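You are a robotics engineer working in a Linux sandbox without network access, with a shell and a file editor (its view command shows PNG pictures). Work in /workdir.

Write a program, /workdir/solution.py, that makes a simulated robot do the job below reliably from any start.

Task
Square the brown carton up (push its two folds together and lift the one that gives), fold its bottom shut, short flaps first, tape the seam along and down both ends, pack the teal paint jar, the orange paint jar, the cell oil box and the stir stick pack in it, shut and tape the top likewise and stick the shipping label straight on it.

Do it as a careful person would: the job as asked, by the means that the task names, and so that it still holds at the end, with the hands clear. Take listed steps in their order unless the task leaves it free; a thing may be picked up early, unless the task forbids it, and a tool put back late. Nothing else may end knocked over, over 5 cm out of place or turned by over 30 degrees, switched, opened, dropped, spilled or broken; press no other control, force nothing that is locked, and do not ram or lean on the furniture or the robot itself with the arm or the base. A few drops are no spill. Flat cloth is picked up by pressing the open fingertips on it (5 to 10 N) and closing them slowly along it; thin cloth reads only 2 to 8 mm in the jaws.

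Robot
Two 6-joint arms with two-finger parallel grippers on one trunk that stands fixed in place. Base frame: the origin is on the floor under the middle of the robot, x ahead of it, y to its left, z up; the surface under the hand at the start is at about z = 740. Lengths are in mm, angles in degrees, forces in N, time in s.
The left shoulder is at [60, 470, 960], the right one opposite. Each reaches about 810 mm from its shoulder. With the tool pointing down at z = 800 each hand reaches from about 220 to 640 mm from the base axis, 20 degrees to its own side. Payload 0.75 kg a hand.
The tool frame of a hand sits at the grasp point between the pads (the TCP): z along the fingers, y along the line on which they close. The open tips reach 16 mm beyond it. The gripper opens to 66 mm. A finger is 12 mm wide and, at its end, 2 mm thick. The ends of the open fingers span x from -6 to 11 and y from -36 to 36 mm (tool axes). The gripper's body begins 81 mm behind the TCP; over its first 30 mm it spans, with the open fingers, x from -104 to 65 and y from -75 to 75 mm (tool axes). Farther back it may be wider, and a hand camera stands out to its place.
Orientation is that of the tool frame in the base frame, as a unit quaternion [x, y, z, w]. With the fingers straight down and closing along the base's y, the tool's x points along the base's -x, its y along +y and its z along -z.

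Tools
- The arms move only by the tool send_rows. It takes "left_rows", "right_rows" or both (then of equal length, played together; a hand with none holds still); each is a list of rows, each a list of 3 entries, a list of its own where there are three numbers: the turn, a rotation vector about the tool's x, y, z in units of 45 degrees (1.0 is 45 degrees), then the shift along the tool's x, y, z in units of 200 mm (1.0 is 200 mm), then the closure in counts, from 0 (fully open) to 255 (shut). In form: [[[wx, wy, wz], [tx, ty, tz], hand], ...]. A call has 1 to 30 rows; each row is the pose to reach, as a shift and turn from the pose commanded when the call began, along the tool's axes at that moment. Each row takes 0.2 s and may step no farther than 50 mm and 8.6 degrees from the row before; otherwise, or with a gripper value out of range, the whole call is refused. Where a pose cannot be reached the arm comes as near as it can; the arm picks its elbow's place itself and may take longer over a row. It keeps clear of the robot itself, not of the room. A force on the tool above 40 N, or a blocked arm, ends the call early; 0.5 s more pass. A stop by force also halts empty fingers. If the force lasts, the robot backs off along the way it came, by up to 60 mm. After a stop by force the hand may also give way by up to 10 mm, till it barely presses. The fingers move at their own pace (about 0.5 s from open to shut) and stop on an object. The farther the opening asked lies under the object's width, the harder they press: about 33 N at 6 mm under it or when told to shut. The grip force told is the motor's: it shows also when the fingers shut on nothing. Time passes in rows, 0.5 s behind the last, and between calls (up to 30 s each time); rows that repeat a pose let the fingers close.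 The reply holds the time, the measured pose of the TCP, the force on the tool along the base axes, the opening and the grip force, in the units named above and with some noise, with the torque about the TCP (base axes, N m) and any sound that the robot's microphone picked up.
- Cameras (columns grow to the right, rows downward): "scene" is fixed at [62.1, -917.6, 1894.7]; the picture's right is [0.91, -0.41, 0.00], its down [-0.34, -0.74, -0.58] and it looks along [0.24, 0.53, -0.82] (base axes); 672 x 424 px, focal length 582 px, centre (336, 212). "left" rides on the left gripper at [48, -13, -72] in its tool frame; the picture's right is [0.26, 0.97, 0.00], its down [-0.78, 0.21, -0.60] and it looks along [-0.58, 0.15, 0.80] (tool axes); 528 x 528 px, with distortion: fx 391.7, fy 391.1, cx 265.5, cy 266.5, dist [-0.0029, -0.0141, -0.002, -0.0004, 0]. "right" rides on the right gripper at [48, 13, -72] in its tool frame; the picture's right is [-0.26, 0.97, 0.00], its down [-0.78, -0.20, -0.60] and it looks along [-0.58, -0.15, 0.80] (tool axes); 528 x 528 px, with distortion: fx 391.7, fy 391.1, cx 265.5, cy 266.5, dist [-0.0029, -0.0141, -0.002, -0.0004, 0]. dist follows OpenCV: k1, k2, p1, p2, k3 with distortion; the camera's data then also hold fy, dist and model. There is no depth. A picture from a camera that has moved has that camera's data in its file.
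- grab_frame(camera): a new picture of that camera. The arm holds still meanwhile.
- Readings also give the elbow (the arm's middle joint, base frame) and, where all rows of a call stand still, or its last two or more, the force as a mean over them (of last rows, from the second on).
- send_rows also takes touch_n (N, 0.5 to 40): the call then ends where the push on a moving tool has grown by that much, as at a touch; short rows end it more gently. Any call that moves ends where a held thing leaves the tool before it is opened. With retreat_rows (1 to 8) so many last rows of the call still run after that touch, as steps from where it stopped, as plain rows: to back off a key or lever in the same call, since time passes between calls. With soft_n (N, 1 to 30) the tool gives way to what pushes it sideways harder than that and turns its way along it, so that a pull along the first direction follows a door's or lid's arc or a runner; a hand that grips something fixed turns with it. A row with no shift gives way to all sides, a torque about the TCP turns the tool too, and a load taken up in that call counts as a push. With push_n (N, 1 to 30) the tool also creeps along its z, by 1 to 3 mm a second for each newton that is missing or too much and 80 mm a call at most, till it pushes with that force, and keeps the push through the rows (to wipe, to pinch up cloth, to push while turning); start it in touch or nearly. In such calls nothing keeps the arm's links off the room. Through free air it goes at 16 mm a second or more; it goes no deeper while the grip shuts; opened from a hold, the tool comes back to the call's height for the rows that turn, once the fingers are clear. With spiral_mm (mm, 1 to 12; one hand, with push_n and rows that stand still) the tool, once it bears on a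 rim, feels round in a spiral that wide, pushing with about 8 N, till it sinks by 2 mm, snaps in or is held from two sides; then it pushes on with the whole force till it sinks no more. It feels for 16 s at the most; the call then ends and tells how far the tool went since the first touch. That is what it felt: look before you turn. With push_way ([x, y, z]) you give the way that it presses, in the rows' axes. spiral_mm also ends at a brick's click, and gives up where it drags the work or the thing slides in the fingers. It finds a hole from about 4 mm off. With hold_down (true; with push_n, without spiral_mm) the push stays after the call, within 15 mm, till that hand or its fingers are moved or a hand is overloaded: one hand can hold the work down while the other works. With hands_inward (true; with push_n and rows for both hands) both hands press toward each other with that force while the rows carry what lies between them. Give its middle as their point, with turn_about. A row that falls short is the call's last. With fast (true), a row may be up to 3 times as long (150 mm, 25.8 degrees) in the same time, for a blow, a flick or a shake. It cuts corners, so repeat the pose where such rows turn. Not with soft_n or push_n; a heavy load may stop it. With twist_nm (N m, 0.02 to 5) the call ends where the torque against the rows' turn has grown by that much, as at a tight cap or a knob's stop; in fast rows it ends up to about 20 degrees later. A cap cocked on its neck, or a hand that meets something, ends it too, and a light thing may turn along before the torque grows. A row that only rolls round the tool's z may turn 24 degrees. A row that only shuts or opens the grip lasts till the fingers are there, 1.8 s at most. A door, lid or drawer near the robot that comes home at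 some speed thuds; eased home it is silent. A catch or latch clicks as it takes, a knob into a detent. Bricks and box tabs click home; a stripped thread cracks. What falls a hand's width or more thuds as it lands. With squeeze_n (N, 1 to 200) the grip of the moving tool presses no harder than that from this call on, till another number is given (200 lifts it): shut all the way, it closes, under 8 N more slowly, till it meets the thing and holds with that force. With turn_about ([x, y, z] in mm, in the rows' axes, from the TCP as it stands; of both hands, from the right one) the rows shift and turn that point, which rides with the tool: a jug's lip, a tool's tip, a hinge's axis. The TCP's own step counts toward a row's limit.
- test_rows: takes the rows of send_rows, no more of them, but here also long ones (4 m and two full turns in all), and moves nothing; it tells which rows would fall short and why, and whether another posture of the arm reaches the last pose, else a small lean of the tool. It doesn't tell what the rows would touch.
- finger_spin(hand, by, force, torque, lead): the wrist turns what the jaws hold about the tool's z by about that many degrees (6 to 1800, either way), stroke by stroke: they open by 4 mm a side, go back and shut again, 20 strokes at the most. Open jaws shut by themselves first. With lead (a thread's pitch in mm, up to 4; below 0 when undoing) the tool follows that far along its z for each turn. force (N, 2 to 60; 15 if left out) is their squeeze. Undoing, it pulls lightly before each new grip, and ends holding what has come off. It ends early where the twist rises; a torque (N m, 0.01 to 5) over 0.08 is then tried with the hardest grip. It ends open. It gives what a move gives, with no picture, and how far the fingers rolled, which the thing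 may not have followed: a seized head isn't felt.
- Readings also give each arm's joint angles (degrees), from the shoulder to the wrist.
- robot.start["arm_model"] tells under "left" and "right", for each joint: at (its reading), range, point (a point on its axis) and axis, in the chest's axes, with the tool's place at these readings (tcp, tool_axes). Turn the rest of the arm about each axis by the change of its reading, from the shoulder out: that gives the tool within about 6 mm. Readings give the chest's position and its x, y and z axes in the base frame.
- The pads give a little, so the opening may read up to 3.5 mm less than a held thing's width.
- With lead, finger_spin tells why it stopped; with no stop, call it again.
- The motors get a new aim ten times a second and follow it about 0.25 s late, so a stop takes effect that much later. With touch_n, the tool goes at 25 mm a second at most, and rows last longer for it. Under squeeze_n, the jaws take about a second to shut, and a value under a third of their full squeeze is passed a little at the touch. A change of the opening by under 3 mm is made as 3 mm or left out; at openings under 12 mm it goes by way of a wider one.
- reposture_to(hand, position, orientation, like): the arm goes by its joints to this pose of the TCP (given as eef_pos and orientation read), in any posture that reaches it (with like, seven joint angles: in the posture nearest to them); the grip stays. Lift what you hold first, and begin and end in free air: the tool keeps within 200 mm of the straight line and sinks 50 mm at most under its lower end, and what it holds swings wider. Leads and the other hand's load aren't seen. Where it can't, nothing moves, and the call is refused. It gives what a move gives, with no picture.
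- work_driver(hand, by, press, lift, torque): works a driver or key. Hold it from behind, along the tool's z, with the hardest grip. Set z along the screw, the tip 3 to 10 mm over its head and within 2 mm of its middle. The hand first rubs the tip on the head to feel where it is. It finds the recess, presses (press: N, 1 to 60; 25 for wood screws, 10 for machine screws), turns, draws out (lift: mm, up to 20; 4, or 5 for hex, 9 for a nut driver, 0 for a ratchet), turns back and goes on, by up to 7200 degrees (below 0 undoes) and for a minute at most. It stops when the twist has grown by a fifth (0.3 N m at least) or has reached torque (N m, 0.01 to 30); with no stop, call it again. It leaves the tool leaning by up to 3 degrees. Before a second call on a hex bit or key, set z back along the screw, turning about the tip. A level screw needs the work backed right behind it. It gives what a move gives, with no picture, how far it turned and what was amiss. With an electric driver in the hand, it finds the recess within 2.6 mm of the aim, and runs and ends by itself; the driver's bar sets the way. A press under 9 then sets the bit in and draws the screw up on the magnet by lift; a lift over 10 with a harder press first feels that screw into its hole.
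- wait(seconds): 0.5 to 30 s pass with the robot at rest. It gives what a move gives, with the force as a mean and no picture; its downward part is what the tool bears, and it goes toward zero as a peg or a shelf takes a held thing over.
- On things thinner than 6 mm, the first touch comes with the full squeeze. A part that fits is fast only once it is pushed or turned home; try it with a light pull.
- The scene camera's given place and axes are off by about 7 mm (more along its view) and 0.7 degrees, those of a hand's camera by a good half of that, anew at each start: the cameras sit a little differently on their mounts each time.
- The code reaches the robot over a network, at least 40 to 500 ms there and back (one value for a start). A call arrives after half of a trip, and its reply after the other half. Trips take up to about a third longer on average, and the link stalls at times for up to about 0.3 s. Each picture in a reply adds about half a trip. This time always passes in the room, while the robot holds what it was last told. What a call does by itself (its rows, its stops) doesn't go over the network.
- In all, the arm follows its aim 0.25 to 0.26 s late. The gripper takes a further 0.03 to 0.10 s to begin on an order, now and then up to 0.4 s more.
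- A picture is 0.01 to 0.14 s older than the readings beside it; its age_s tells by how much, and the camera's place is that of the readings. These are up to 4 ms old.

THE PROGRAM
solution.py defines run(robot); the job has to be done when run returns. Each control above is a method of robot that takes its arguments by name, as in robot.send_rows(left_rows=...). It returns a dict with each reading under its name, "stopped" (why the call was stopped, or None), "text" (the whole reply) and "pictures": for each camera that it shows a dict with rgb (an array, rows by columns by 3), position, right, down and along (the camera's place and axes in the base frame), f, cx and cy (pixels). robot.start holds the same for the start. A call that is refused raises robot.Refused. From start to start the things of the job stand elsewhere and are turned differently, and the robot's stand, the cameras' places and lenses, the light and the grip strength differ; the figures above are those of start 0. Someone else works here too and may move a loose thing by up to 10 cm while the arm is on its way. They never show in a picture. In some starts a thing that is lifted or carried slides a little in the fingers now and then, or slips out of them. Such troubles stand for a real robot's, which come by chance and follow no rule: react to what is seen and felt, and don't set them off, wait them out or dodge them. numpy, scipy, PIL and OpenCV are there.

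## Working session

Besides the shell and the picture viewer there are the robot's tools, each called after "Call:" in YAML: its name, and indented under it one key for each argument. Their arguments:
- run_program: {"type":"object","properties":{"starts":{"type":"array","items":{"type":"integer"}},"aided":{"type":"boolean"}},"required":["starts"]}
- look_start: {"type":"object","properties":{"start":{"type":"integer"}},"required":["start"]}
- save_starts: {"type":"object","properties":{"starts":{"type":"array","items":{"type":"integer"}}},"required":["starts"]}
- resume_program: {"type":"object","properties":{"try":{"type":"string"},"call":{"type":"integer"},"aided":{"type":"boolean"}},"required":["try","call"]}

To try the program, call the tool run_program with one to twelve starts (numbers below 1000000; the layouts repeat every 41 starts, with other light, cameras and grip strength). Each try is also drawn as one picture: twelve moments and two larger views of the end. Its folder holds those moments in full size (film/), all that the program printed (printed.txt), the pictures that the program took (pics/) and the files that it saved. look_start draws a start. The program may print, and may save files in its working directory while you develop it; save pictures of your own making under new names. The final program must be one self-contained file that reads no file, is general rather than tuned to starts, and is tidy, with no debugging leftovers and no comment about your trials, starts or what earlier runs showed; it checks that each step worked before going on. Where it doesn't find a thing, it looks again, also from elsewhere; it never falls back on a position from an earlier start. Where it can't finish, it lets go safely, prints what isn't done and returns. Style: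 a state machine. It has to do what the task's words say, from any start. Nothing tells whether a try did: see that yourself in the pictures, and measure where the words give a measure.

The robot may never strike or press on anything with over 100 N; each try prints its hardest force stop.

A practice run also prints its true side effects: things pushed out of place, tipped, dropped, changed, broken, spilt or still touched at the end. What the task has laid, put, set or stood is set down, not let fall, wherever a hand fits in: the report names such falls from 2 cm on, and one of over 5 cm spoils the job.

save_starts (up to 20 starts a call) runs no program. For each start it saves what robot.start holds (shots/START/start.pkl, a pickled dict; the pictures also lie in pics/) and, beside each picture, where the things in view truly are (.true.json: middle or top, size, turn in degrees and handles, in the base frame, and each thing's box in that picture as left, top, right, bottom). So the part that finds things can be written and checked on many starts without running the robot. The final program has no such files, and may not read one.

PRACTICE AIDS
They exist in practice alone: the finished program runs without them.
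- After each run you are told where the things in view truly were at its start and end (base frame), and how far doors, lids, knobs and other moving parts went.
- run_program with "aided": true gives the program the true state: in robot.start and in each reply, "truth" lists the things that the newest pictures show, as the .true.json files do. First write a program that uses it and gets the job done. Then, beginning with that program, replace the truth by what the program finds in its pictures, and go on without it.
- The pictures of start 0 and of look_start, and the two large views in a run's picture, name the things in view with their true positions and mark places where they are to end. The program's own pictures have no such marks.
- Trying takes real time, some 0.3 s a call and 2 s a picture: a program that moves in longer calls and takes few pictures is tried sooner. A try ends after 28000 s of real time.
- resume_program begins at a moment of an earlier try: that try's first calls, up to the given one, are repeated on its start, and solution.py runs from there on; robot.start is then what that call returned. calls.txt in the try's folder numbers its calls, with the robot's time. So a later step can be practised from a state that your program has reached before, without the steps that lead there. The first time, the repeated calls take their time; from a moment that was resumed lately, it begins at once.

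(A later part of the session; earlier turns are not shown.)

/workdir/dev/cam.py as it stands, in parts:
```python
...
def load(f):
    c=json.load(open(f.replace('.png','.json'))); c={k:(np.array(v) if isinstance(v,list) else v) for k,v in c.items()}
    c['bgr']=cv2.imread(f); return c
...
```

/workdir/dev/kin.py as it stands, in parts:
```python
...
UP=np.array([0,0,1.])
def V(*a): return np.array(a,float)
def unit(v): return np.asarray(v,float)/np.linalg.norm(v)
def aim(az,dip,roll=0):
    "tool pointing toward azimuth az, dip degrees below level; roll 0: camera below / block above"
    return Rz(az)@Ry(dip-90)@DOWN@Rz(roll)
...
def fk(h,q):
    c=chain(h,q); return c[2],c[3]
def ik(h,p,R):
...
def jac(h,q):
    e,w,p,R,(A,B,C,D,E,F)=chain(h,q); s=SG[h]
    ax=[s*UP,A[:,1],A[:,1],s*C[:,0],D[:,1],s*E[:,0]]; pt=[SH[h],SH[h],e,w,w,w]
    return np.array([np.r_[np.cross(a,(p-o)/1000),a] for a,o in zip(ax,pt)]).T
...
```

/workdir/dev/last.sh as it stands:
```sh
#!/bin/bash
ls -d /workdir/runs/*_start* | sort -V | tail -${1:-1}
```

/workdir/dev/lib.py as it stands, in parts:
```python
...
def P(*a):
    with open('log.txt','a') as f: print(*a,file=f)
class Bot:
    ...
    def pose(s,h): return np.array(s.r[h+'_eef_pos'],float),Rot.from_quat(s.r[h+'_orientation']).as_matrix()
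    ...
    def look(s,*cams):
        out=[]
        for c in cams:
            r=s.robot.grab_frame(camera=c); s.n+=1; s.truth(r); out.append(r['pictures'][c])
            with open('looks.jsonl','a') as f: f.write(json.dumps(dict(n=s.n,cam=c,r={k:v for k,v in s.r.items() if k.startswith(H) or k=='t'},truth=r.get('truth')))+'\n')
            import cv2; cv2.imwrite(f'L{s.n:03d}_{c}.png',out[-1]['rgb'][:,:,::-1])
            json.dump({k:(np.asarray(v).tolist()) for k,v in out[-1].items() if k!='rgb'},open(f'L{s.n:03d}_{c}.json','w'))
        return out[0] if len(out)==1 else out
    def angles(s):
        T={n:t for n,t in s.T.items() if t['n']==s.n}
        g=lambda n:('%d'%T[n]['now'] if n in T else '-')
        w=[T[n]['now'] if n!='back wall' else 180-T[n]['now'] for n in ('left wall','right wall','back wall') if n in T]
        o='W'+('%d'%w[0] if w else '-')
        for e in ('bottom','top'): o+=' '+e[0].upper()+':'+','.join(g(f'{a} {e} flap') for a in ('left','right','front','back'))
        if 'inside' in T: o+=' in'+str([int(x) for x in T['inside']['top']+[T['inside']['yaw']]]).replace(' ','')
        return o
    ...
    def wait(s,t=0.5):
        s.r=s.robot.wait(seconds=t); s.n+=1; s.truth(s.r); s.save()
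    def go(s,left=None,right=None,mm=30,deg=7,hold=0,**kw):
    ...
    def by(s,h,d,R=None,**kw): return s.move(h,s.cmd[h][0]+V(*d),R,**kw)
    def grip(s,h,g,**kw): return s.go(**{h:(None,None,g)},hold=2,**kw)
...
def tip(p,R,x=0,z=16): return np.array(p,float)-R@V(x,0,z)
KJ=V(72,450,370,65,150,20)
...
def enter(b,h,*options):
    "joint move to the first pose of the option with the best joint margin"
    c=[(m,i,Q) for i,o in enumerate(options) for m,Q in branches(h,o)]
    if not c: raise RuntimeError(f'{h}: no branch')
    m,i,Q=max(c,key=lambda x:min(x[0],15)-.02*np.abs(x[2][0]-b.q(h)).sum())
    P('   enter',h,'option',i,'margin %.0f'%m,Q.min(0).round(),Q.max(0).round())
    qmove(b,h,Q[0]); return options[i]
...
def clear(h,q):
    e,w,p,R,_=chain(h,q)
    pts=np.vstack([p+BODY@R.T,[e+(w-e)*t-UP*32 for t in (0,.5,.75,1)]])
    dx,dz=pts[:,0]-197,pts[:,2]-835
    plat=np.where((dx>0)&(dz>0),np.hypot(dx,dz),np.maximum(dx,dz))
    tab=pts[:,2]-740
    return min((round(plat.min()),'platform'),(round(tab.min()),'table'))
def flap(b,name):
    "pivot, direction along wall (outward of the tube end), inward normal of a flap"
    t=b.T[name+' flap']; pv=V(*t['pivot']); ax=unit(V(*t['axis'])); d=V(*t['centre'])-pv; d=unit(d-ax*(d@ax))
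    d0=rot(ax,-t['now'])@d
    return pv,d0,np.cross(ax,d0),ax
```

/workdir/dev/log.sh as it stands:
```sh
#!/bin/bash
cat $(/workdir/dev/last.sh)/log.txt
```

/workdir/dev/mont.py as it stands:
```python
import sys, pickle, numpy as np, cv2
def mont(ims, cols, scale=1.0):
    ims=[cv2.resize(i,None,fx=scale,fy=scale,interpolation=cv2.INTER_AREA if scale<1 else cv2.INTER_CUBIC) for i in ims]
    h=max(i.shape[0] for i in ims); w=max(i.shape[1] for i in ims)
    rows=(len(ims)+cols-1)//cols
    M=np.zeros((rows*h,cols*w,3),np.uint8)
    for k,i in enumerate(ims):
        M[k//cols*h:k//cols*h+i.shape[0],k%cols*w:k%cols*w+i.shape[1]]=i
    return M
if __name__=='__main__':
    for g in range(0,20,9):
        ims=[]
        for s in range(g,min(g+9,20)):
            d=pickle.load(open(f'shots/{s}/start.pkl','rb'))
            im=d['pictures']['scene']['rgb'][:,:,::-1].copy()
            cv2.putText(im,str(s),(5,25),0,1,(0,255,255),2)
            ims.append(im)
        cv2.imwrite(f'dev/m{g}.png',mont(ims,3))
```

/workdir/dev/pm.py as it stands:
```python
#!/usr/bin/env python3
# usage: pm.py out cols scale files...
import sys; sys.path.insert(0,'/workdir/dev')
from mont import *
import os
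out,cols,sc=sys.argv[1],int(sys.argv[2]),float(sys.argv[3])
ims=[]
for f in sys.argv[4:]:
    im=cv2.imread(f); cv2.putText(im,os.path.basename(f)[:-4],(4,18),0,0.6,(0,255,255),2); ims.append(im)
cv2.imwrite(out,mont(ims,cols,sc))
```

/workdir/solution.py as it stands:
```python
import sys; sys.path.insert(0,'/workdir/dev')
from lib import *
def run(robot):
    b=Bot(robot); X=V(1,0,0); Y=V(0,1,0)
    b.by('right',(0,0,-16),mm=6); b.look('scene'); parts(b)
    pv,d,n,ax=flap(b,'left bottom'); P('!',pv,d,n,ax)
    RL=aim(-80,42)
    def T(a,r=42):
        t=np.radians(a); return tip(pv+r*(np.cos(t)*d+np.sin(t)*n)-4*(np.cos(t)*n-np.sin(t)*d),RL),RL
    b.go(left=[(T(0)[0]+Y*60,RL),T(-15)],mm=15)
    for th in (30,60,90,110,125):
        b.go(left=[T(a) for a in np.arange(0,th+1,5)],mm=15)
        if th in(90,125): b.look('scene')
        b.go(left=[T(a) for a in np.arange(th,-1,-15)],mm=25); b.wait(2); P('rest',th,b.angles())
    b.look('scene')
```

```bash
cd /workdir; cat runs/032_start7/log.txt | cut -c1-200; ls runs/032_start7 runs/032_start7/film; cat runs/032_start7/printed.txt | tail -30; python3 - <<'E'
import json
t=json.load(open('/workdir/shots/7/pics/000_scene.true.json'))
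for x in t['things']: print(x)
E
```

```text
resumed from /workdir/runs/031_start7/states.pkl 61 dist 0.9
#62 r p[ 443 -141  983] e[ 3 -1  4] F[11  5 12] g2 W81 B:0,0,0,-5 T:-1,-,-,- in[358,-123,911,-89] 
     {'left': [356, -27, 867], 'back': [434, -144, 866], 'right': [360, -241, 867]}
! [356. -27. 914.] [ 0. -0.  1.] [-0.1 -1.  -0. ] [ 1.  -0.1 -0. ]
#64 l p[355   1 964] e[-1  2  0] F[-5  7  0] g0 W81 B:0,0,0,-5 T:-1,-,-,0 in[358,-123,911,-89] 
#65 l p[354 -28 961] e[ 2  5 -2] F[-6  9 -1] g0 W89 B:2,0,0,-5 T:-1,-,-,0 in[357,-144,912,-89] 
#66 l p[357 -14 957] e[  3  -3 -10] F[ 8 -9 -2] g0 W81 B:1,0,0,-5 T:-1,-,-,0 in[358,-124,912,-89] 
rest 30 W81 B:1,0,0,-5 T:-1,-,-,0 in[358,-124,912,-89]
#68 l p[350 -43 948] e[ 1  7 -2] F[-6 10  0] g0 W102 B:2,0,0,-5 T:-1,-,1,0 
#69 l p[354 -13 958] e[ 0 -1 -9] F[ 8 -9 -2] g0 W81 B:1,0,0,-5 T:-1,-,-,0 in[358,-124,912,-89] 
rest 60 W81 B:1,0,0,-5 T:-1,-,-,0 in[358,-124,912,-89]
#71 l p[350 -54 928] e[2 3 0] F[-4  7  2] g0 W112 B:2,0,0,-5 T:-1,-,1,0 
#73 l p[356 -14 957] e[  1  -2 -10] F[  7 -10  -2] g0 W81 B:1,0,0,-5 T:-1,-,-,0 in[358,-124,912,-89] 
rest 90 W81 B:1,0,0,-5 T:-1,-,-,0 in[358,-124,912,-89]
#75 l p[351 -55 919] e[3 1 5] F[2 0 3] g0 W114 B:1,0,0,-5 T:-1,-,1,0 
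#76 l p[355 -18 958] e[ 1 -2 -9] F[  7 -10  -2] g0 W81 B:1,0,0,-5 T:-1,-,-,0 in[358,-124,912,-89] 
rest 110 W81 B:1,0,0,-5 T:-1,-,-,0 in[358,-124,912,-89]
#78 l p[350 -55 916] e[ 1 -3 12] F[ 2 -1  8] g0 W113 B:1,0,0,-5 T:-1,-,1,1 
#80 l p[354 -17 958] e[-1 -2 -9] F[ 6 -9 -2] g0 W81 B:1,0,0,-5 T:-1,-,-,0 in[358,-124,912,-89] 
rest 125 W81 B:1,0,0,-5 T:-1,-,-,0 in[358,-124,912,-89]
runs/032_start7:
L063_scene.json
L063_scene.png
L072_scene.json
L072_scene.png
L079_scene.json
L079_scene.png
L082_scene.json
L082_scene.png
calls.txt
film
film.png
log.txt
looks.jsonl
moves.jsonl
pics
printed.txt
solution.py
states.pkl

runs/032_start7/film:
00_89s.png
01_97s.png
02_109s.png
03_117s.png
04_127s.png
05_134s.png
06_150s.png
07_155s.png
08_165s.png
09_176s.png
10_182s.png
11_182s.png
{'name': 'brown carton', 'centre': [393.0, -88.0, 742.0], 'size': [210.0, 101.0, 4.0], 'yaw': -87.0, 'tilt': 0, 'foot_top_z': [740.0, 743.0]}
{'name': 'teal paint jar', 'centre': [440.0, 258.0, 769.0], 'size': [54.0, 54.0, 42.0], 'yaw': -91.0, 'tilt': 0, 'foot_top_z': [748.0, 790.0], 'box': [233, 123, 259, 152]}
{'name': 'brown carton inside', 'top': [349.0, -90.0, 818.0], 'size': [198.0, 138.0], 'yaw': -87.0}
{'name': 'orange paint jar', 'centre': [438.0, 158.0, 769.0], 'size': [54.0, 54.0, 42.0], 'yaw': -91.0, 'tilt': 0, 'foot_top_z': [748.0, 790.0], 'box': [244, 146, 272, 177]}
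{'name': 'cell oil box', 'centre': [341.0, 275.0, 766.0], 'size': [40.0, 75.0, 36.0], 'yaw': -91.0, 'tilt': 0, 'foot_top_z': [748.0, 784.0], 'box': [178, 130, 219, 160]}
{'name': 'stir stick pack', 'centre': [339.0, 172.0, 761.0], 'size': [105.0, 40.0, 26.0], 'yaw': -91.0, 'tilt': 0, 'foot_top_z': [748.0, 774.0], 'box': [194, 152, 226, 194]}
{'name': 'shipping label', 'centre': [576.0, 122.0, 815.0], 'size': [76.0, 114.0, 0.0], 'yaw': -91.0, 'tilt': 0, 'foot_top_z': [814.0, 816.0], 'box': [294, 122, 360, 152]}
{'name': 'order board', 'centre': [384.0, 209.0, 744.0], 'size': [200.0, 190.0, 8.0], 'yaw': -91.0, 'tilt': 0, 'foot_top_z': [740.0, 748.0], 'box': [174, 133, 285, 203]}
{'name': 'brown carton left bottom flap', 'centre': [307.0, -62.0, 748.0], 'handles': [[278.0, -88.0, 749.0]], 'moves': 'turns', 'axis': [0.05, -1.0, 0.03], 'pivot': [345.0, -60.0, 748.0], 'now': 0.0, 'shut_open': [90.0, 0.0], 'box': [192, 224, 259, 287]}
{'name': 'brown carton front bottom flap', 'centre': [305.0, -92.0, 742.0], 'handles': [[273.0, -60.0, 742.0]], 'moves': 'turns', 'axis': [-0.05, 1.0, 0.0], 'pivot': [343.0, -90.0, 742.0], 'now': 0.0, 'shut_open': [90.0, 0.0], 'box': [190, 237, 256, 317]}
{'name': 'brown carton left wall', 'centre': [392.0, -58.0, 748.0], 'moves': 'turns', 'axis': [-1.0, -0.05, 0.0], 'pivot': [396.0, -133.0, 749.0], 'now': 2.0, 'shut_open': [90.0, 0.0], 'box': [231, 209, 311, 272]}
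{'name': 'brown carton back bottom flap', 'centre': [312.0, -242.0, 751.0], 'handles': [[284.0, -278.0, 751.0]], 'moves': 'turns', 'axis': [0.05, -1.0, 0.0], 'pivot': [350.0, -240.0, 751.0], 'now': 0.0, 'shut_open': [90.0, 0.0], 'box': [213, 274, 307, 388]}
{'name': 'brown carton back wall', 'centre': [401.0, -238.0, 751.0], 'moves': 'turns', 'axis': [-1.0, -0.05, 0.0], 'pivot': [406.0, -342.0, 749.0], 'now': 178.0, 'shut_open': [90.0, 0.0], 'box': [256, 254, 373, 369]}
{'name': 'brown carton left top flap', 'centre': [477.0, -53.0, 748.0], 'handles': [[506.0, -52.0, 748.0]], 'moves': 'turns', 'axis': [-0.05, 1.0, -0.03], 'pivot': [438.0, -55.0, 748.0], 'now': 0.0, 'shut_open': [90.0, 0.0], 'box': [280, 199, 350, 255]}
{'name': 'brown carton front top flap', 'centre': [482.0, -83.0, 742.0], 'handles': [[512.0, -82.0, 742.0]], 'moves': 'turns', 'axis': [0.05, -1.0, 0.0], 'pivot': [444.0, -85.0, 742.0], 'now': 0.0, 'shut_open': [90.0, 0.0], 'box': [314, 200, 351, 255]}
{'name': 'brown carton right bottom flap', 'centre': [318.0, -272.0, 744.0], 'handles': [[287.0, -250.0, 744.0]], 'moves': 'turns', 'axis': [-0.05, 1.0, -0.03], 'pivot': [356.0, -270.0, 744.0], 'now': -0.0, 'shut_open': [90.0, 0.0], 'box': [259, 368, 307, 388]}
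```

View /workdir/start0/pics/000_scene.png

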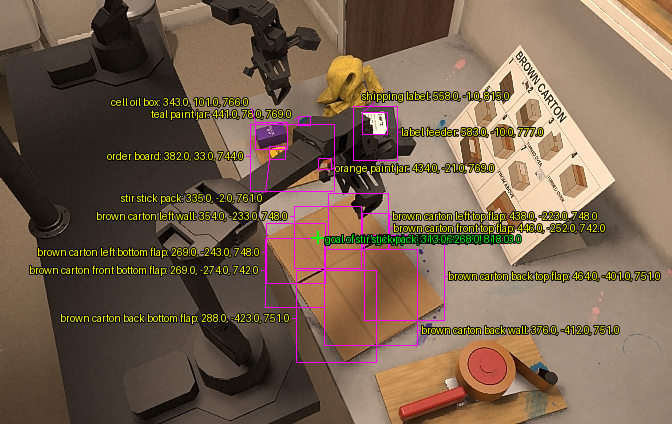

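View /workdir/runs/032_start7/film/11_182s.png

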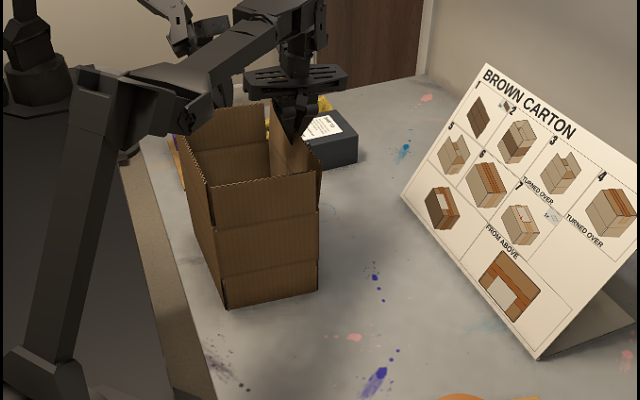

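```bash
cd /workdir; ls runs/*/ -d; ls pics | head; for r in 017_start7 018_start7 030_start7 031_start7; do echo "== $r"; cat runs/$r/solution.py | tail -n +3; done
```

```text
runs/002_start1/
runs/005_start0/
runs/006_start7/
runs/007_start7/
runs/008_start7/
runs/009_start7/
runs/010_start7/
runs/011_start7/
runs/012_start7/
runs/013_start7/
runs/014_start7/
runs/015_start31/
runs/015_start7/
runs/016_start7/
runs/017_start7/
runs/018_start7/
runs/019_start0/
runs/020_start0/
runs/021_start0/
runs/022_start0/
runs/023_start0/
runs/024_start0/
runs/025_start7/
runs/026_start7/
runs/027_start7/
runs/028_start7/
runs/029_start7/
runs/030_start7/
runs/031_start7/
runs/032_start7/
== 017_start7
def run(robot):
    b=Bot(robot)
    c,u,w,y=cframe(b)
    RL=aim(y+5,60,-90); RR=rot(w,8)@aim(y+90,88)
    pl=c-112*u; pr=c+270*u
    TL=lambda z: pl+UP*z-RL@V(2,0,16)
    TR=lambda z: pr+UP*z-RR@V(2,0,16)
    b.go(left=(TL(120),RL,255),right=(TR(120),RR,255))
    b.go(left=(TL(25),RL),right=(TR(25),RR))
    b.go(left=(TL(-9),RL),right=(TR(-3),RR),mm=8)
    b.by('right',(0,0,9))
    b.by('right',-32*u)
    p0={h:b.pose(h)[0] for h in H}
    for f in (4,8,12,16,19,22,25):
        b.go(left=loaded(b,'left',p0['left']-UP*8,RL,f*u),right=loaded(b,'right',p0['right']+UP*(5+f*.6),RR,-f*u),mm=6)
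        if f==8: b.look('scene','left','right')
    b.look('scene','left','right')
== 018_start7
def run(robot):
    b=Bot(robot)
    c,u,w,y=cframe(b)
    RL=aim(y+5,60,-90); RR=rot(w,8)@aim(y+90,88)
    pl=b.pose('left')[0]
    P(c,u,w)
    def TR(th):
        t=np.radians(th)
        return c+u*(105+150*np.cos(t)+5)+UP*(3.5+150*np.sin(t)-15)-RR@V(2,0,16)
    for th,f in ((15,15),(22,10),(30,7),(45,5),(60,4),(75,3),(90,3)):
        b.go(left=loaded(b,'left',pl-UP*8,RL,f*u),right=loaded(b,'right',TR(th),RR,-f*u),mm=12)
    b.look('scene')
    for th in (90,100,110,120):
        b.go(right=loaded(b,'right',TR(th),RR,-3*u),mm=12)
        b.go(right=(TR(90)+u*60,RR))
        b.wait(2); P('after',th,b.angles())
    b.look('scene','left','right')
== 030_start7
def run(robot):
    b=Bot(robot)
    c,u,w,y=cframe(b)
    m=V(*b.T['back wall']['centre'])
    b.move('right',b.cmd['right'][0]+V(0,-100,120),g=0)
    A=lambda d: aim(y+90,d,-90); B=lambda d: aim(0,d,-90); X=V(1,0,0)
    e=m-w*127; k=V(380,-140,740)
    S=[(e-w*20+UP*150,A(35)),(e-w*20+UP*35,A(35)),(e+w*30+UP*8,A(32)),(e+w*30+UP*130,A(32)),
       (k+UP*285-X*40,B(45)),(k+UP*295+X*10,B(70)),(k+UP*255+X*60,B(98)),(k+UP*222+X*60,B(96))]
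    enter(b,'right',S)
    b.go(right=S[1:3],mm=12); b.go(right=(S[2][0]+UP*25,None,255),mm=8,hold=1); b.look('scene')
    b.go(right=S[3],mm=15); parts(b)
    b.go(right=S[4:7],mm=15,deg=4); b.wait(2); b.look('scene'); parts(b)
    b.go(right=S[7],mm=12); b.look('scene','right'); parts(b)
== 031_start7
def run(robot):
    b=Bot(robot); X=V(1,0,0); Y=V(0,1,0)
    D=V(428,-37,880)
    RL=aim(-75,30)
    def T(th,r=115):
        t=np.radians(th); return tip(D+r*(-np.sin(t)*X+np.cos(t)*Y)+4*(np.cos(t)*X+np.sin(t)*Y),RL),RL
    p,R=T(50)
    enter(b,'left',[(p+Y*30+UP*30,R),T(50),T(90),T(150)])
    b.go(left=T(50),mm=15); b.look('scene')
    for th in (90,110,125,140,155):
        b.go(left=[T(a) for a in np.arange(50,th+1,5)],mm=15); 
        b.go(left=[T(a) for a in np.arange(th,49,-10)],mm=25); b.wait(2); P('rest',th,b.angles())
    b.wait(30); P('rest',b.angles())
    b.look('scene')
```

```bash
cd /workdir; cat > solution.py <<'E'
import sys; sys.path.insert(0,'/workdir/dev')
from lib import *
def run(robot):
    b=Bot(robot); X=V(1,0,0); Y=V(0,1,0)
    b.look('scene')
    pv,d,n,ax=flap(b,'left bottom'); P('!',pv,d,n,ax)
    if ax[0]<0: ax=-ax
    def T(a,r=60,s=45):
        t=np.radians(a); RL=aim(-80,np.interp(a,[0,60,140],[35,45,60])); r=np.interp(a,[60,140],[r,45])
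        return tip(pv+ax*s+r*(np.cos(t)*d+np.sin(t)*n)-4*(np.cos(t)*n-np.sin(t)*d),RL),RL
    b.go(left=[(T(0)[0]+Y*60,T(0)[1]),T(-15)],mm=15)
    for th in (15,30,45,60,75,90):
        b.go(left=[T(a) for a in np.arange(th-15,th+1,5)],mm=15)
    b.look('scene')
    b.go(left=[T(a) for a in np.arange(90,-1,-15)],mm=25); b.wait(2); P('rest',b.angles())
    for th in (110,130,150):
        b.go(left=[T(a) for a in np.arange(30,th+1,10)],mm=15)
        b.go(left=[T(a) for a in np.arange(th,29,-15)],mm=25); b.wait(2); P('rest',th,b.angles())
    b.look('scene')
E
python3 dev/dry.py 032_start7 62; grep -n "" runs/032_start7/calls.txt | sed -n 58,66p | cut -c1-120
```

```text
DRY OK
! [356. -27. 914.] [ 0. -0.  1.] [-0.1 -1.  -0. ] [ 1.  -0.1 -0. ]
58:58 122.4 s wait
59:59 126.9 s send_rows
60:60 129.6 s send_rows
61:61 132.2 s wait
62:62 133.6 s send_rows
63:63 133.7 s grab_frame
64:64 136.6 s send_rows
65:65 138.7 s send_rows
66:66 139.9 s send_rows
```

Call:
resume_program:
  try: "032_start7"
  call: 62
  aided: true

```text
start 7: the program ran to its end; ended at 176 s after 21 calls; force stops 1, the hardest at 40 N; side effects: kit box back bottom is still touched; picture: runs/033_start7/film.png
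truly, at the start (base frame, mm): brown carton middle [393.0, -88.0, 742.0], turned -87.0 degrees; teal paint jar middle [440.0, 258.0, 769.0], turned -91.0 degrees; brown carton inside top [349.0, -90.0, 818.0], turned -87.0 degrees; orange paint jar middle [438.0, 158.0, 769.0], turned -91.0 degrees; cell oil box middle [341.0, 275.0, 766.0], turned -91.0 degrees; stir stick pack middle [339.0, 172.0, 761.0], turned -91.0 degrees; shipping label middle [576.0, 122.0, 815.0], turned -91.0 degrees; order board middle [384.0, 209.0, 744.0], turned -91.0 degrees; brown carton left bottom flap middle [307.0, -62.0, 748.0], turned to 0.0 degrees (shut 90.0, open 0.0); brown carton front bottom flap middle [305.0, -92.0, 742.0], turned to 0.0 degrees (shut 90.0, open 0.0); brown carton left wall middle [392.0, -58.0, 748.0], turned to 2.0 degrees (shut 90.0, open 0.0); brown carton back bottom flap middle [312.0, -242.0, 751.0], turned to 0.0 degrees (shut 90.0, open 0.0); brown carton back wall middle [401.0, -238.0, 751.0], turned to 178.0 degrees (shut 90.0, open 0.0); brown carton left top flap middle [477.0, -53.0, 748.0], turned to 0.0 degrees (shut 90.0, open 0.0); brown carton front top flap middle [482.0, -83.0, 742.0], turned to 0.0 degrees (shut 90.0, open 0.0); brown carton right bottom flap middle [318.0, -272.0, 744.0], turned to -0.0 degrees (shut 90.0, open 0.0)
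truly, at the end (base frame, mm): brown carton middle [295.0, -144.0, 867.0], turned -91.0 degrees; teal paint jar middle [440.0, 258.0, 769.0], turned -91.0 degrees; brown carton inside top [372.0, -146.0, 911.0], turned -91.0 degrees; orange paint jar middle [439.0, 158.0, 769.0], turned -91.0 degrees; cell oil box middle [341.0, 275.0, 766.0], turned -91.0 degrees; stir stick pack middle [339.0, 172.0, 761.0], turned -91.0 degrees; shipping label middle [576.0, 122.0, 815.0], turned -91.0 degrees; brown carton back bottom flap middle [451.0, -163.0, 955.0], turned to -5.2 degrees (shut 90.0, open 0.0); brown carton left bottom flap middle [373.0, -53.0, 951.0], turned to 10.1 degrees (shut 90.0, open 0.0); brown carton back wall middle [448.0, -163.0, 866.0], turned to 96.1 degrees (shut 90.0, open 0.0); brown carton left wall middle [374.0, -47.0, 867.0], turned to 83.9 degrees (shut 90.0, open 0.0); brown carton right bottom flap middle [369.0, -260.0, 951.0], turned to -0.0 degrees (shut 90.0, open 0.0); brown carton front bottom flap middle [294.0, -144.0, 955.0], turned to -1.5 degrees (shut 90.0, open 0.0); brown carton right wall middle [369.0, -260.0, 866.0], turned to 83.9 degrees (shut 90.0, open 0.0); brown carton left top flap middle [374.0, -46.0, 782.0], turned to -1.3 degrees (shut 90.0, open 0.0); brown carton back top flap middle [447.0, -163.0, 778.0], turned to 0.5 degrees (shut 90.0, open 0.0)
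truly, parts that move: brown carton left bottom flap turns from 90 (shut) to 0 (open) degrees: 0 at the start, 0 to 24.5 on the way, 10.1 at the end; brown carton front bottom flap turns from 90 (shut) to 0 (open) degrees: 0 at the start, -3.4 to 0.4 on the way, -1.5 at the end; brown carton left wall turns from 90 (shut) to 0 (open) degrees: 2 at the start, 2 to 135 on the way, 83.9 at the end; brown carton back bottom flap turns from 90 (shut) to 0 (open) degrees: 0 at the start, -11.9 to 0 on the way, -5.2 at the end; brown carton back wall turns from 90 (shut) to 0 (open) degrees: 178 at the start, 45 to 178 on the way, 96.1 at the end; brown carton left top flap turns from 90 (shut) to 0 (open) degrees: 0 at the start, -1.4 to 0 on the way, -1.3 at the end; brown carton front top flap turns from 90 (shut) to 0 (open) degrees: 0 at the start, 0 to 1.4 on the way, 1 at the end; brown carton right bottom flap turns from 90 (shut) to 0 (open) degrees: -0 at the start, -0 to -0 on the way, -0 at the end
```

```bash
cd /workdir; dev/log.sh | cut -c1-150
```

```text
resumed from /workdir/runs/032_start7/states.pkl 62 dist 0.4
! [356. -27. 914.] [ 0. -0.  1.] [-0.1 -1.  -0. ] [ 1.  -0.1 -0. ]
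#64 l p[400   2 979] e[-1  3  0] F[-7  6  0] g0 W81 B:0,0,0,-5 T:-1,-,-,0 in[358,-123,911,-89] 
#65 l p[400 -27 981] e[ 3  5 -2] F[-8  8 -1] g0 W81 B:1,0,0,-5 T:-1,-,-,0 in[358,-123,912,-89] 
#66 l p[407 -38 978] e[12  9  0] F[-7 12  0] g0 W81 B:10,0,0,-5 T:-1,-,-,0 in[358,-123,911,-89] 
#67 l p[410 -49 972] e[16 12  3] F[-5 13  2] g0 W80 B:16,0,0,-6 T:-1,-,-,0 in[358,-122,911,-88] 
#68 l p[412 -58 969] e[19 13 11] F[-5 13  6] g0 W80 B:24,0,-1,-7 T:-1,-,-,0 in[358,-122,911,-89] 
#69 l p[418 -63 969] e[26 13 25] F[-7 16 10] g0 W80 B:23,0,-1,-7 T:-1,-,-,0 in[362,-126,912,-89] 
#70 l p[423 -64 968] e[31 13 38] F[-7 19 17] g0 W78 B:20,0,-1,-7 T:-1,-,-,0 in[366,-124,913,-90] 
#72 l p[400 -18 973] e[  1  -2 -10] F[10 -9 -2] g0 W76 B:9,0,-1,-6 T:-1,-,-,-1 in[355,-113,911,-86] 
rest W76 B:9,0,-1,-6 T:-1,-,-,-1 in[355,-113,911,-86]
#74 l p[425 -63 968] e[32 10 55] F[-11  25  21] g0 W74 B:16,0,-2,-8 T:-1,-,-,0 in[369,-117,912,-89] 
#75 l p[401 -52 966] e[  6   0 -10] F[ 11 -11   0] g0 W73 B:19,0,-3,-9 T:-1,-,-,-1 in[353,-103,911,-86] 
rest 110 W73 B:19,0,-3,-9 T:-1,-,-,-1 in[353,-103,911,-86]
#77 l p[429 -54 966] e[0 0 0] F[ 1 -3  2] g0 W72 B:11,0,-1,-5 T:-1,-,-,1 in[374,-115,913,-91] stopped in row 11 (left hand): the force on the tool pas
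#78 l p[407 -51 964] e[12  6 -9] F[12 -9  0] g0 W72 B:13,0,-1,-7 T:-1,-,-,0 in[365,-118,911,-85] 
rest 130 W72 B:13,0,-1,-7 T:-1,-,-,0 in[365,-118,911,-85]
#80 l p[424 -55 958] e[28 -4 67] F[ 9 -4 34] g0 W81 B:10,0,-1,-4 T:-1,-,-,0 in[379,-151,913,-91] 
#81 l p[398 -48 968] e[ 2 -1 -9] F[ 10 -12  -2] g0 W84 B:10,0,-1,-5 T:-1,-,-,0 in[372,-148,911,-91] 
rest 150 W83 B:10,0,-1,-5 T:-1,-,-,0 in[372,-146,911,-91]
```

View /workdir/runs/033_start7/L071_scene.png

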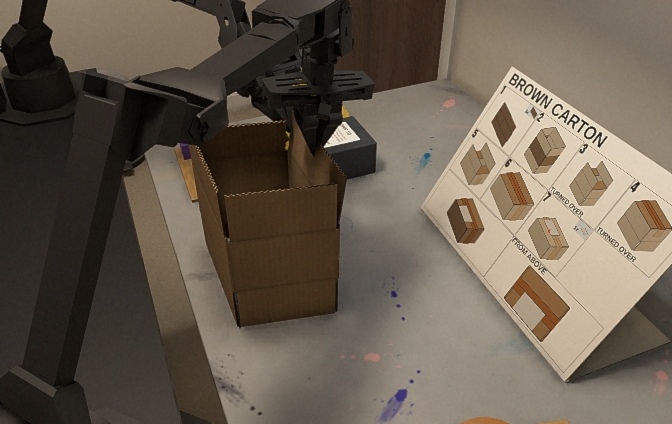

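```bash
cd /workdir
cat >> dev/lib.py <<'E'
def near(h,p,R,q):
    s=ik(h,p,R)
    if not s: raise RuntimeError(f'{h} cannot reach {p}')
    return min(s,key=lambda x:np.abs(x-q).sum())
def push(b,h):
    "force that the hand exerts, from the joints' deflection"
    q=b.q(h); dq=np.radians(near(h,*b.cmd[h],q)-q); J=jac(h,q)[:3]
    return np.linalg.solve((J/KJ)@J.T,J@dq)
def track(b,gain=.7,fmax=20,mm=20,deg=6,each=None,**W):
    "follow poses one call each; the command leads by the integrated error"
    off={h:near(h,*b.cmd[h],b.q(h))-b.q(h) for h in W}
    for i in range(max(map(len,W.values()))):
        goal={h:near(h,*W[h][min(i,len(W[h])-1)][:2],b.q(h)) for h in W}
        v=b.verbose; b.verbose=False
        ok=b.go(**{h:fk(h,goal[h]+off[h]) for h in W},mm=mm,deg=deg); b.verbose=v
        o=f'#{b.n}'
        for h in W:
            off[h]=off[h]+gain*(goal[h]-b.q(h)); J=jac(h,b.q(h))[:3]
            f=np.linalg.norm(np.linalg.solve((J/KJ)@J.T,J@np.radians(off[h])))
            if f>fmax: off[h]*=fmax/f
            o+=f" {h[0]} e{(b.pose(h)[0]-fk(h,goal[h])[0]).round().astype(int)} f{push(b,h).round().astype(int)}"
        if v: P(o,b.angles(),(b.r['stopped'] or '')[:60])
        if not ok: return False
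        if each and each(i): break
    return True
E
cat > solution.py <<'E'
import sys; sys.path.insert(0,'/workdir/dev')
from lib import *
def run(robot):
    b=Bot(robot); X=V(1,0,0); Y=V(0,1,0)
    b.by('right',(0,0,6)); b.grip('right',100); b.by('right',(0,0,90)); b.look('scene')
    F={h:flap(b,h+' bottom') for h in H}
    def T(h,a,lift=0):
        pv,d,n,ax=F[h]
        t=np.radians(a); R=aim(-80 if h=='left' else 80,np.interp(a,[0,60,140],[40,45,60])); r=np.interp(a,[60,140],[55,35])
        return tip(pv+r*(np.cos(t)*d+np.sin(t)*n)-4*(np.cos(t)*n-np.sin(t)*d),R)+UP*lift,R
    b.by('right',(0,-150,30),g=255)
    enter(b,'right',[T('right',-35,60),T('right',-35),T('right',0),T('right',150)])
    b.go(left=T('left',-30),right=T('right',-30))
    track(b,**{h:[T(h,a) for a in (-20,-10,0,5,10,20,30,45,60,75,90,90)] for h in H})
    b.look('scene')
    track(b,**{h:[T(h,a) for a in (105,120,135,150,150)] for h in H})
    b.look('scene')
    b.go(**{h:[T(h,a) for a in (120,90,60,30)] for h in H}); b.wait(2); P('rest',b.angles())
    b.look('scene')
E
python3 dev/dry.py 032_start7 62
```

```text
DRY FAIL [(5, "b.by('right',(0,0,6)); b.grip('right',100); b.by('right',(0,")] RuntimeError('right row 2/3 unreachable from [ 39.   40.1  32.    5.5 114.  -49.1] p=[ 440. -140. 1075.] sol=[]')
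```

```bash
cd /workdir; sed -i "s/b.by('right',(0,0,90)); b.look/b.by('right',(0,0,45)); b.move('right',V(400,-290,1050),aim(60,70,-30)); b.look/; s/    b.by('right',(0,-150,30),g=255)/    b.grip('right',255)/" solution.py; python3 dev/dry.py 032_start7 62
```

```text
DRY OK
   enter right option 0 margin 46 [   7.  -13.  124.   38.   40. -110.] [ 27.   4. 132.  61.  64. -80.]
   qmove right [ 22.  -6. 101.  13.  70. -71.] [  7. -13. 125.  55.  64. -97.] low 1027
```

Call:
resume_program:
  try: "032_start7"
  call: 62
  aided: true

```text
start 7: the program ran to its end; ended at 167 s after 30 calls; force stops 0; side effects: none; picture: runs/034_start7/film.png
truly, at the start (base frame, mm): brown carton middle [393.0, -88.0, 742.0], turned -87.0 degrees; teal paint jar middle [440.0, 258.0, 769.0], turned -91.0 degrees; brown carton inside top [349.0, -90.0, 818.0], turned -87.0 degrees; orange paint jar middle [438.0, 158.0, 769.0], turned -91.0 degrees; cell oil box middle [341.0, 275.0, 766.0], turned -91.0 degrees; stir stick pack middle [339.0, 172.0, 761.0], turned -91.0 degrees; shipping label middle [576.0, 122.0, 815.0], turned -91.0 degrees; order board middle [384.0, 209.0, 744.0], turned -91.0 degrees; brown carton left bottom flap middle [307.0, -62.0, 748.0], turned to 0.0 degrees (shut 90.0, open 0.0); brown carton front bottom flap middle [305.0, -92.0, 742.0], turned to 0.0 degrees (shut 90.0, open 0.0); brown carton left wall middle [392.0, -58.0, 748.0], turned to 2.0 degrees (shut 90.0, open 0.0); brown carton back bottom flap middle [312.0, -242.0, 751.0], turned to 0.0 degrees (shut 90.0, open 0.0); brown carton back wall middle [401.0, -238.0, 751.0], turned to 178.0 degrees (shut 90.0, open 0.0); brown carton left top flap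 middle [477.0, -53.0, 748.0], turned to 0.0 degrees (shut 90.0, open 0.0); brown carton front top flap middle [482.0, -83.0, 742.0], turned to 0.0 degrees (shut 90.0, open 0.0); brown carton right bottom flap middle [318.0, -272.0, 744.0], turned to -0.0 degrees (shut 90.0, open 0.0)
truly, at the end (base frame, mm): brown carton middle [351.0, -200.0, 866.0], turned -7.0 degrees; brown carton front bottom flap middle [351.0, -200.0, 955.0], turned to -1.1 degrees (shut 90.0, open 0.0); brown carton back bottom flap middle [449.0, -79.0, 955.0], turned to -3.9 degrees (shut 90.0, open 0.0); brown carton left bottom flap middle [295.0, -127.0, 951.0], turned to 1.4 degrees (shut 90.0, open 0.0); brown carton back wall middle [448.0, -81.0, 866.0], turned to 123.3 degrees (shut 90.0, open 0.0); brown carton left wall middle [294.0, -127.0, 866.0], turned to 56.7 degrees (shut 90.0, open 0.0); brown carton right bottom flap middle [505.0, -154.0, 951.0], turned to 1.4 degrees (shut 90.0, open 0.0); brown carton front top flap middle [351.0, -200.0, 778.0], turned to -0.5 degrees (shut 90.0, open 0.0); brown carton right wall middle [506.0, -154.0, 866.0], turned to 56.7 degrees (shut 90.0, open 0.0); brown carton back top flap middle [448.0, -82.0, 778.0], turned to 0.7 degrees (shut 90.0, open 0.0); brown carton left top flap middle [294.0, -126.0, 782.0], turned to -1.3 degrees (shut 90.0, open 0.0); brown carton right top flap middle [505.0, -154.0, 782.0], turned to 0.9 degrees (shut 90.0, open 0.0); label feeder middle [602.0, 121.0, 777.0], turned -91.0 degrees; red tape gun middle [453.0, -581.0, 777.0], turned -12.0 degrees; tape gun board middle [452.0, -590.0, 744.0], turned -104.0 degrees; carton leaflet middle [775.0, -293.0, 873.0], turned -91.0 degrees
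truly, parts that move: brown carton left bottom flap turns from 90 (shut) to 0 (open) degrees: 0 at the start, 0 to 4.2 on the way, 1.4 at the end; brown carton front bottom flap turns from 90 (shut) to 0 (open) degrees: 0 at the start, -1.9 to 0.4 on the way, -1.1 at the end; brown carton left wall turns from 90 (shut) to 0 (open) degrees: 2 at the start, 2 to 81.2 on the way, 56.7 at the end; brown carton back bottom flap turns from 90 (shut) to 0 (open) degrees: 0 at the start, -5.7 to 0 on the way, -3.9 at the end; brown carton back wall turns from 90 (shut) to 0 (open) degrees: 178 at the start, 98.8 to 178 on the way, 123.3 at the end; brown carton left top flap turns from 90 (shut) to 0 (open) degrees: 0 at the start, -1.4 to 0 on the way, -1.3 at the end; brown carton front top flap turns from 90 (shut) to 0 (open) degrees: 0 at the start, -0.7 to 1.1 on the way, -0.5 at the end; brown carton right bottom flap turns from 90 (shut) to 0 (open) degrees: -0 at the start, -0 to 3.3 on the way, 1.4 at the end
```

```bash
cd /workdir; dev/log.sh | cut -c1-150; d=$(dev/last.sh); python3 dev/pm.py dev/a.png 2 0.75 $d/L*_scene.png
```

```text
resumed from /workdir/runs/032_start7/states.pkl 62 dist 0.4
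#63 r p[ 440 -142  984] e[ 0 -2 -1] F[-10  -8  -5] g2 W81 B:0,0,0,-5 T:-1,-,1,0 in[356,-123,913,-89] 
#64 r p[ 440 -142  984] e[ 0 -2 -1] F[-5 -4 -2] g40 W80 B:0,0,0,-3 T:-1,-,1,0 in[355,-124,911,-89] 
#65 r p[ 440 -143 1030] e[ 0 -3  0] F[-12 -10  -6] g40 W80 B:0,0,0,-3 T:-1,-,1,0 in[355,-124,911,-89] 
#66 r p[ 402 -291 1046] e[ 2 -1 -4] F[8 3 3] g40 W80 B:0,0,0,-3 T:-1,-,1,0 in[355,-124,911,-89] 
#68 r p[ 401 -291 1046] e[ 1 -1 -4] F[5 2 0] g0 W80 B:0,0,0,-3 T:-1,-,1,0 in[355,-124,911,-89] 
   enter right option 0 margin 45 [   6.  -14.  125.   39.   40. -110.] [ 27.   3. 133.  61.  64. -81.]
   qmove right [ 22.  -6. 101.  13.  70. -71.] [  6. -14. 126.  55.  64. -97.] low 1026
#69 r p[ 349 -290 1027] e[ 0 -1  1] F[7 0 1] g0 W80 B:0,0,0,-3 T:-1,-,1,0 in[355,-124,911,-89] 
#70 l p[354  16 954] e[  0   2 -14] F[ 0 -1 -6] g0 W80 B:0,0,0,-3 T:-1,1,1,0 in[355,-124,911,-89] 
#70 r p[ 349 -286  974] e[-1  0  5] F[ 1 -1  5] g0 W80 B:0,0,0,-3 T:-1,1,1,0 in[355,-124,911,-89] 
#71 l e[-1  1  0] f[-7 10 16] r e[-4 -1 -5] f[11  7 -7] W80 B:0,0,0,-3 T:-1,1,1,0 in[355,-124,911,-89] 
#72 l e[-2  1  6] f[ 1 -1  7] r e[ 0  2 -2] f[ 4  1 -1] W80 B:0,0,0,-3 T:-1,1,1,0 in[355,-124,911,-89] 
#73 l e[ 0  0 10] f[  6 -10  -3] r e[-2 -1 -3] f[5 3 2] W80 B:0,0,0,-3 T:-1,1,1,0 in[355,-124,911,-89] 
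#74 l e[0 2 1] f[  8 -15  -3] r e[ 1 -1  1] f[ 5  4 -2] W80 B:0,0,0,-3 T:-1,1,1,0 in[355,-122,911,-88] 
#75 l e[2 2 1] f[  8 -15  -4] r e[ 0 -2  2] f[10  9 -6] W79 B:2,2,0,-3 T:-1,1,1,0 in[357,-120,911,-87] 
#76 l e[2 1 1] f[  5 -12  -4] r e[0 0 0] f[ 8  8 -4] W62 B:4,3,0,-3 T:-1,1,1,0 in[363,-98,911,-74] 
#77 l e[ 2  0 -1] f[ 0 -3  1] r e[ 0 -1  1] f[10 10 -7] W51 B:4,3,0,-3 T:-1,1,1,0 in[357,-86,911,-65] 
#78 l e[-1  0  0] f[ 1 -5  0] r e[0 0 1] f[ 8  9 -5] W41 B:3,3,0,-3 T:-1,1,1,0 in[349,-74,911,-54] 
#79 l e[-1  0  0] f[ 2 -5 -1] r e[-3  1  0] f[11 11 -7] W35 B:2,1,0,-3 T:-1,1,1,0 in[341,-71,911,-46] 
#80 l e[ 2 -1  7] f[ 1 -5 -5] r e[2 0 3] f[ 8  9 -8] W34 B:3,1,-1,-4 T:-1,1,0,0 in[338,-70,911,-42] 
#81 l e[ 1 -1  9] f[  2  -7 -11] r e[1 1 1] f[ 6  7 -8] W34 B:4,1,-1,-5 T:-1,1,0,0 in[338,-69,911,-42] 
#82 l e[ 0  0 -6] f[-3  3 -1] r e[1 1 1] f[ 3  4 -6] W33 B:1,1,-1,-3 T:-1,1,0,0 in[337,-69,911,-42] 
#84 l e[-3  0  0] f[ 0 -1 -2] r e[ 2  2 10] f[  9  10 -25] W33 B:1,1,-1,-3 T:-1,1,0,0 in[337,-69,911,-41] 
#85 l e[-3  1 -2] f[ 0 -2  0] r e[-2 -1 -5] f[ 2  2 -6] W46 B:1,1,-1,-3 T:-1,0,0,0 in[345,-97,912,-35] 
#86 l e[-4 -1  0] f[ 2 -3 -1] r e[-1 -1 -4] f[-2 -2  2] W57 B:1,1,-1,-3 T:-1,0,0,0 in[360,-121,911,-25] 
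#87 l e[ 1 -1  1] f[-2  4  2] r e[ 0  2 -1] f[-4 -5  3] W57 B:1,1,-1,-3 T:-1,0,0,0 in[360,-121,911,-25] 
#88 l e[ 1 -1  0] f[-4  8  4] r e[-1  1 -1] f[-6 -7  6] W57 B:1,1,-1,-3 T:-1,0,0,0 in[360,-121,911,-25] 
#90 l p[351 -44 962] e[  4  -3 -12] F[ 8 -9 -1] g0 W56 B:1,1,-1,-3 T:-1,0,0,0 in[361,-123,911,-7] 
#90 r p[ 358 -228  973] e[1 3 0] F[ 8  4 -1] g0 W56 B:1,1,-1,-3 T:-1,0,0,0 in[361,-123,911,-7] 
rest W56 B:1,1,-1,-3 T:-1,0,0,0 in[361,-123,911,-7]
```

View /workdir/dev/a.png

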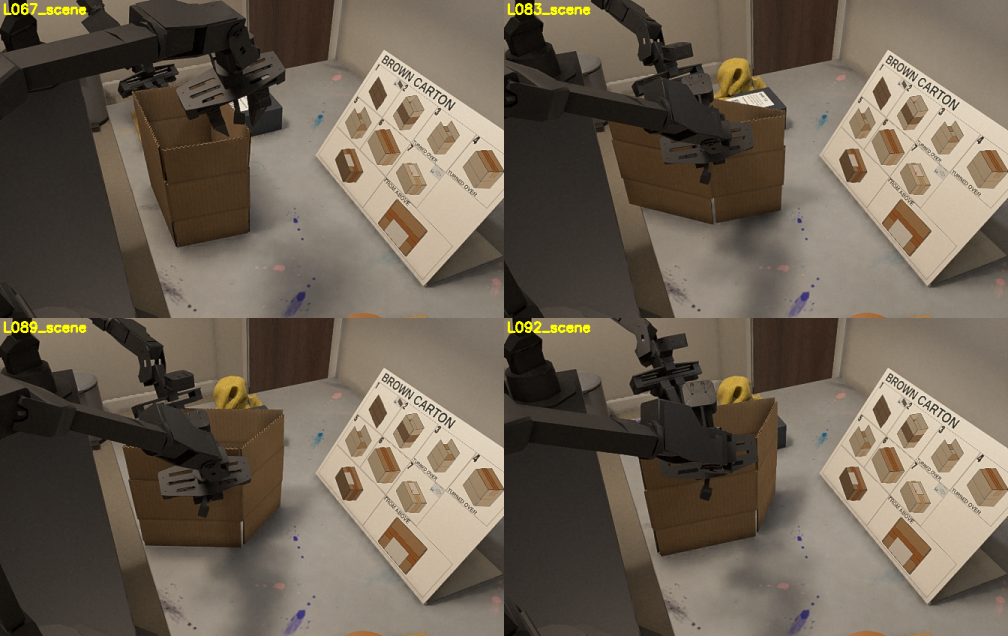

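```bash
cd /workdir
cat > solution.py <<'E'
import sys; sys.path.insert(0,'/workdir/dev')
from lib import *
def run(robot):
    b=Bot(robot); X=V(1,0,0); Y=V(0,1,0)
    b.look('scene')
    pv={h:flap(b,h+' bottom')[0] for h in H}; u=unit(pv['right']-pv['left']); y=np.degrees(np.arctan2(u[1],u[0]))
    def T(h,a,lift=0):
        n=u if h=='left' else -u; d=UP
        t=np.radians(a); R=aim(y if h=='left' else y+180,np.interp(a,[0,60,140],[40,45,60])); r=np.interp(a,[60,140],[55,35])
        return tip(pv[h]+r*(np.cos(t)*d+np.sin(t)*n)-4*(np.cos(t)*n-np.sin(t)*d),R)+UP*lift,R
    b.go(left=(b.cmd['left'][0]+Y*30,None,0),right=(None,None,0),hold=2)
    enter(b,'right',[T('right',-35,60),T('right',-35),T('right',0),T('right',150)])
    b.go(left=T('left',-35),right=T('right',-35))
    track(b,**{h:[T(h,a) for a in (-25,-15,-5,0,5,10,20,30,45,60,75,90,90)] for h in H})
    b.look('scene')
    track(b,**{h:[T(h,a) for a in (105,120,135,150,150)] for h in H})
    b.look('scene')
    b.go(**{h:[T(h,a) for a in (120,90,60,30)] for h in H}); b.wait(2); P('rest',b.angles())
    b.look('scene')
E
python3 dev/dry.py 034_start7 68
```

```text
DRY OK
   enter right option 0 margin 53 [   5.   -7.  119.   39.   47. -115.] [ 25.   6. 125.  57.  73. -91.]
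   qmove right [ 22.  -6. 101.  13.  70. -71.] [   5.   -7.  119.   53.   73. -105.] low 1024
```

Call:
resume_program:
  try: "034_start7"
  call: 68
  aided: true

```text
start 7: the program ran to its end; ended at 170 s after 27 calls; force stops 0; side effects: kit box back bottom is still touched; kit box left bottom is still touched; picture: runs/035_start7/film.png
truly, at the start (base frame, mm): brown carton middle [393.0, -88.0, 742.0], turned -87.0 degrees; teal paint jar middle [440.0, 258.0, 769.0], turned -91.0 degrees; brown carton inside top [349.0, -90.0, 818.0], turned -87.0 degrees; orange paint jar middle [438.0, 158.0, 769.0], turned -91.0 degrees; cell oil box middle [341.0, 275.0, 766.0], turned -91.0 degrees; stir stick pack middle [339.0, 172.0, 761.0], turned -91.0 degrees; shipping label middle [576.0, 122.0, 815.0], turned -91.0 degrees; order board middle [384.0, 209.0, 744.0], turned -91.0 degrees; brown carton left bottom flap middle [307.0, -62.0, 748.0], turned to 0.0 degrees (shut 90.0, open 0.0); brown carton front bottom flap middle [305.0, -92.0, 742.0], turned to 0.0 degrees (shut 90.0, open 0.0); brown carton left wall middle [392.0, -58.0, 748.0], turned to 2.0 degrees (shut 90.0, open 0.0); brown carton back bottom flap middle [312.0, -242.0, 751.0], turned to 0.0 degrees (shut 90.0, open 0.0); brown carton back wall middle [401.0, -238.0, 751.0], turned to 178.0 degrees (shut 90.0, open 0.0); brown carton left top flap middle [477.0, -53.0, 748.0], turned to 0.0 degrees (shut 90.0, open 0.0); brown carton front top flap middle [482.0, -83.0, 742.0], turned to 0.0 degrees (shut 90.0, open 0.0); brown carton right bottom flap middle [318.0, -272.0, 744.0], turned to -0.0 degrees (shut 90.0, open 0.0)
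truly, at the end (base frame, mm): brown carton middle [283.0, -144.0, 869.0], turned -37.0 degrees; shipping label middle [576.0, 122.0, 815.0], turned -91.0 degrees; brown carton back bottom flap middle [420.0, -98.0, 978.0], turned to -8.1 degrees (shut 90.0, open 0.0); brown carton right bottom flap middle [431.0, -194.0, 958.0], turned to 1.4 degrees (shut 90.0, open 0.0); brown carton back wall middle [424.0, -87.0, 890.0], turned to 121.2 degrees (shut 90.0, open 0.0); brown carton front bottom flap middle [276.0, -160.0, 956.0], turned to -1.5 degrees (shut 90.0, open 0.0); brown carton left bottom flap middle [264.0, -68.0, 967.0], turned to 4.6 degrees (shut 90.0, open 0.0); brown carton left wall middle [269.0, -50.0, 884.0], turned to 58.8 degrees (shut 90.0, open 0.0); brown carton right wall middle [438.0, -180.0, 875.0], turned to 58.8 degrees (shut 90.0, open 0.0); brown carton back top flap middle [431.0, -72.0, 803.0], turned to 1.2 degrees (shut 90.0, open 0.0); brown carton left top flap middle [276.0, -35.0, 801.0], turned to -1.3 degrees (shut 90.0, open 0.0); brown carton right top flap middle [445.0, -167.0, 791.0], turned to -1.2 degrees (shut 90.0, open 0.0); brown carton front top flap middle [290.0, -129.0, 782.0], turned to -0.5 degrees (shut 90.0, open 0.0); label feeder middle [602.0, 121.0, 777.0], turned -91.0 degrees; red tape gun middle [453.0, -581.0, 777.0], turned -12.0 degrees; tape gun board middle [452.0, -590.0, 744.0], turned -104.0 degrees
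truly, parts that move: brown carton left bottom flap turns from 90 (shut) to 0 (open) degrees: 0 at the start, 0 to 16.4 on the way, 4.6 at the end; brown carton front bottom flap turns from 90 (shut) to 0 (open) degrees: 0 at the start, -10.7 to 0.4 on the way, -1.5 at the end; brown carton left wall turns from 90 (shut) to 0 (open) degrees: 2 at the start, 2 to 81.2 on the way, 58.8 at the end; brown carton back bottom flap turns from 90 (shut) to 0 (open) degrees: 0 at the start, -14.9 to 0 on the way, -8.1 at the end; brown carton back wall turns from 90 (shut) to 0 (open) degrees: 178 at the start, 98.8 to 178 on the way, 121.2 at the end; brown carton left top flap turns from 90 (shut) to 0 (open) degrees: 0 at the start, -1.4 to 0 on the way, -1.3 at the end; brown carton front top flap turns from 90 (shut) to 0 (open) degrees: 0 at the start, -0.5 to 1.1 on the way, -0.5 at the end; brown carton right bottom flap turns from 90 (shut) to 0 (open) degrees: -0 at the start, -0 to 4.7 on the way, 1.4 at the end
```

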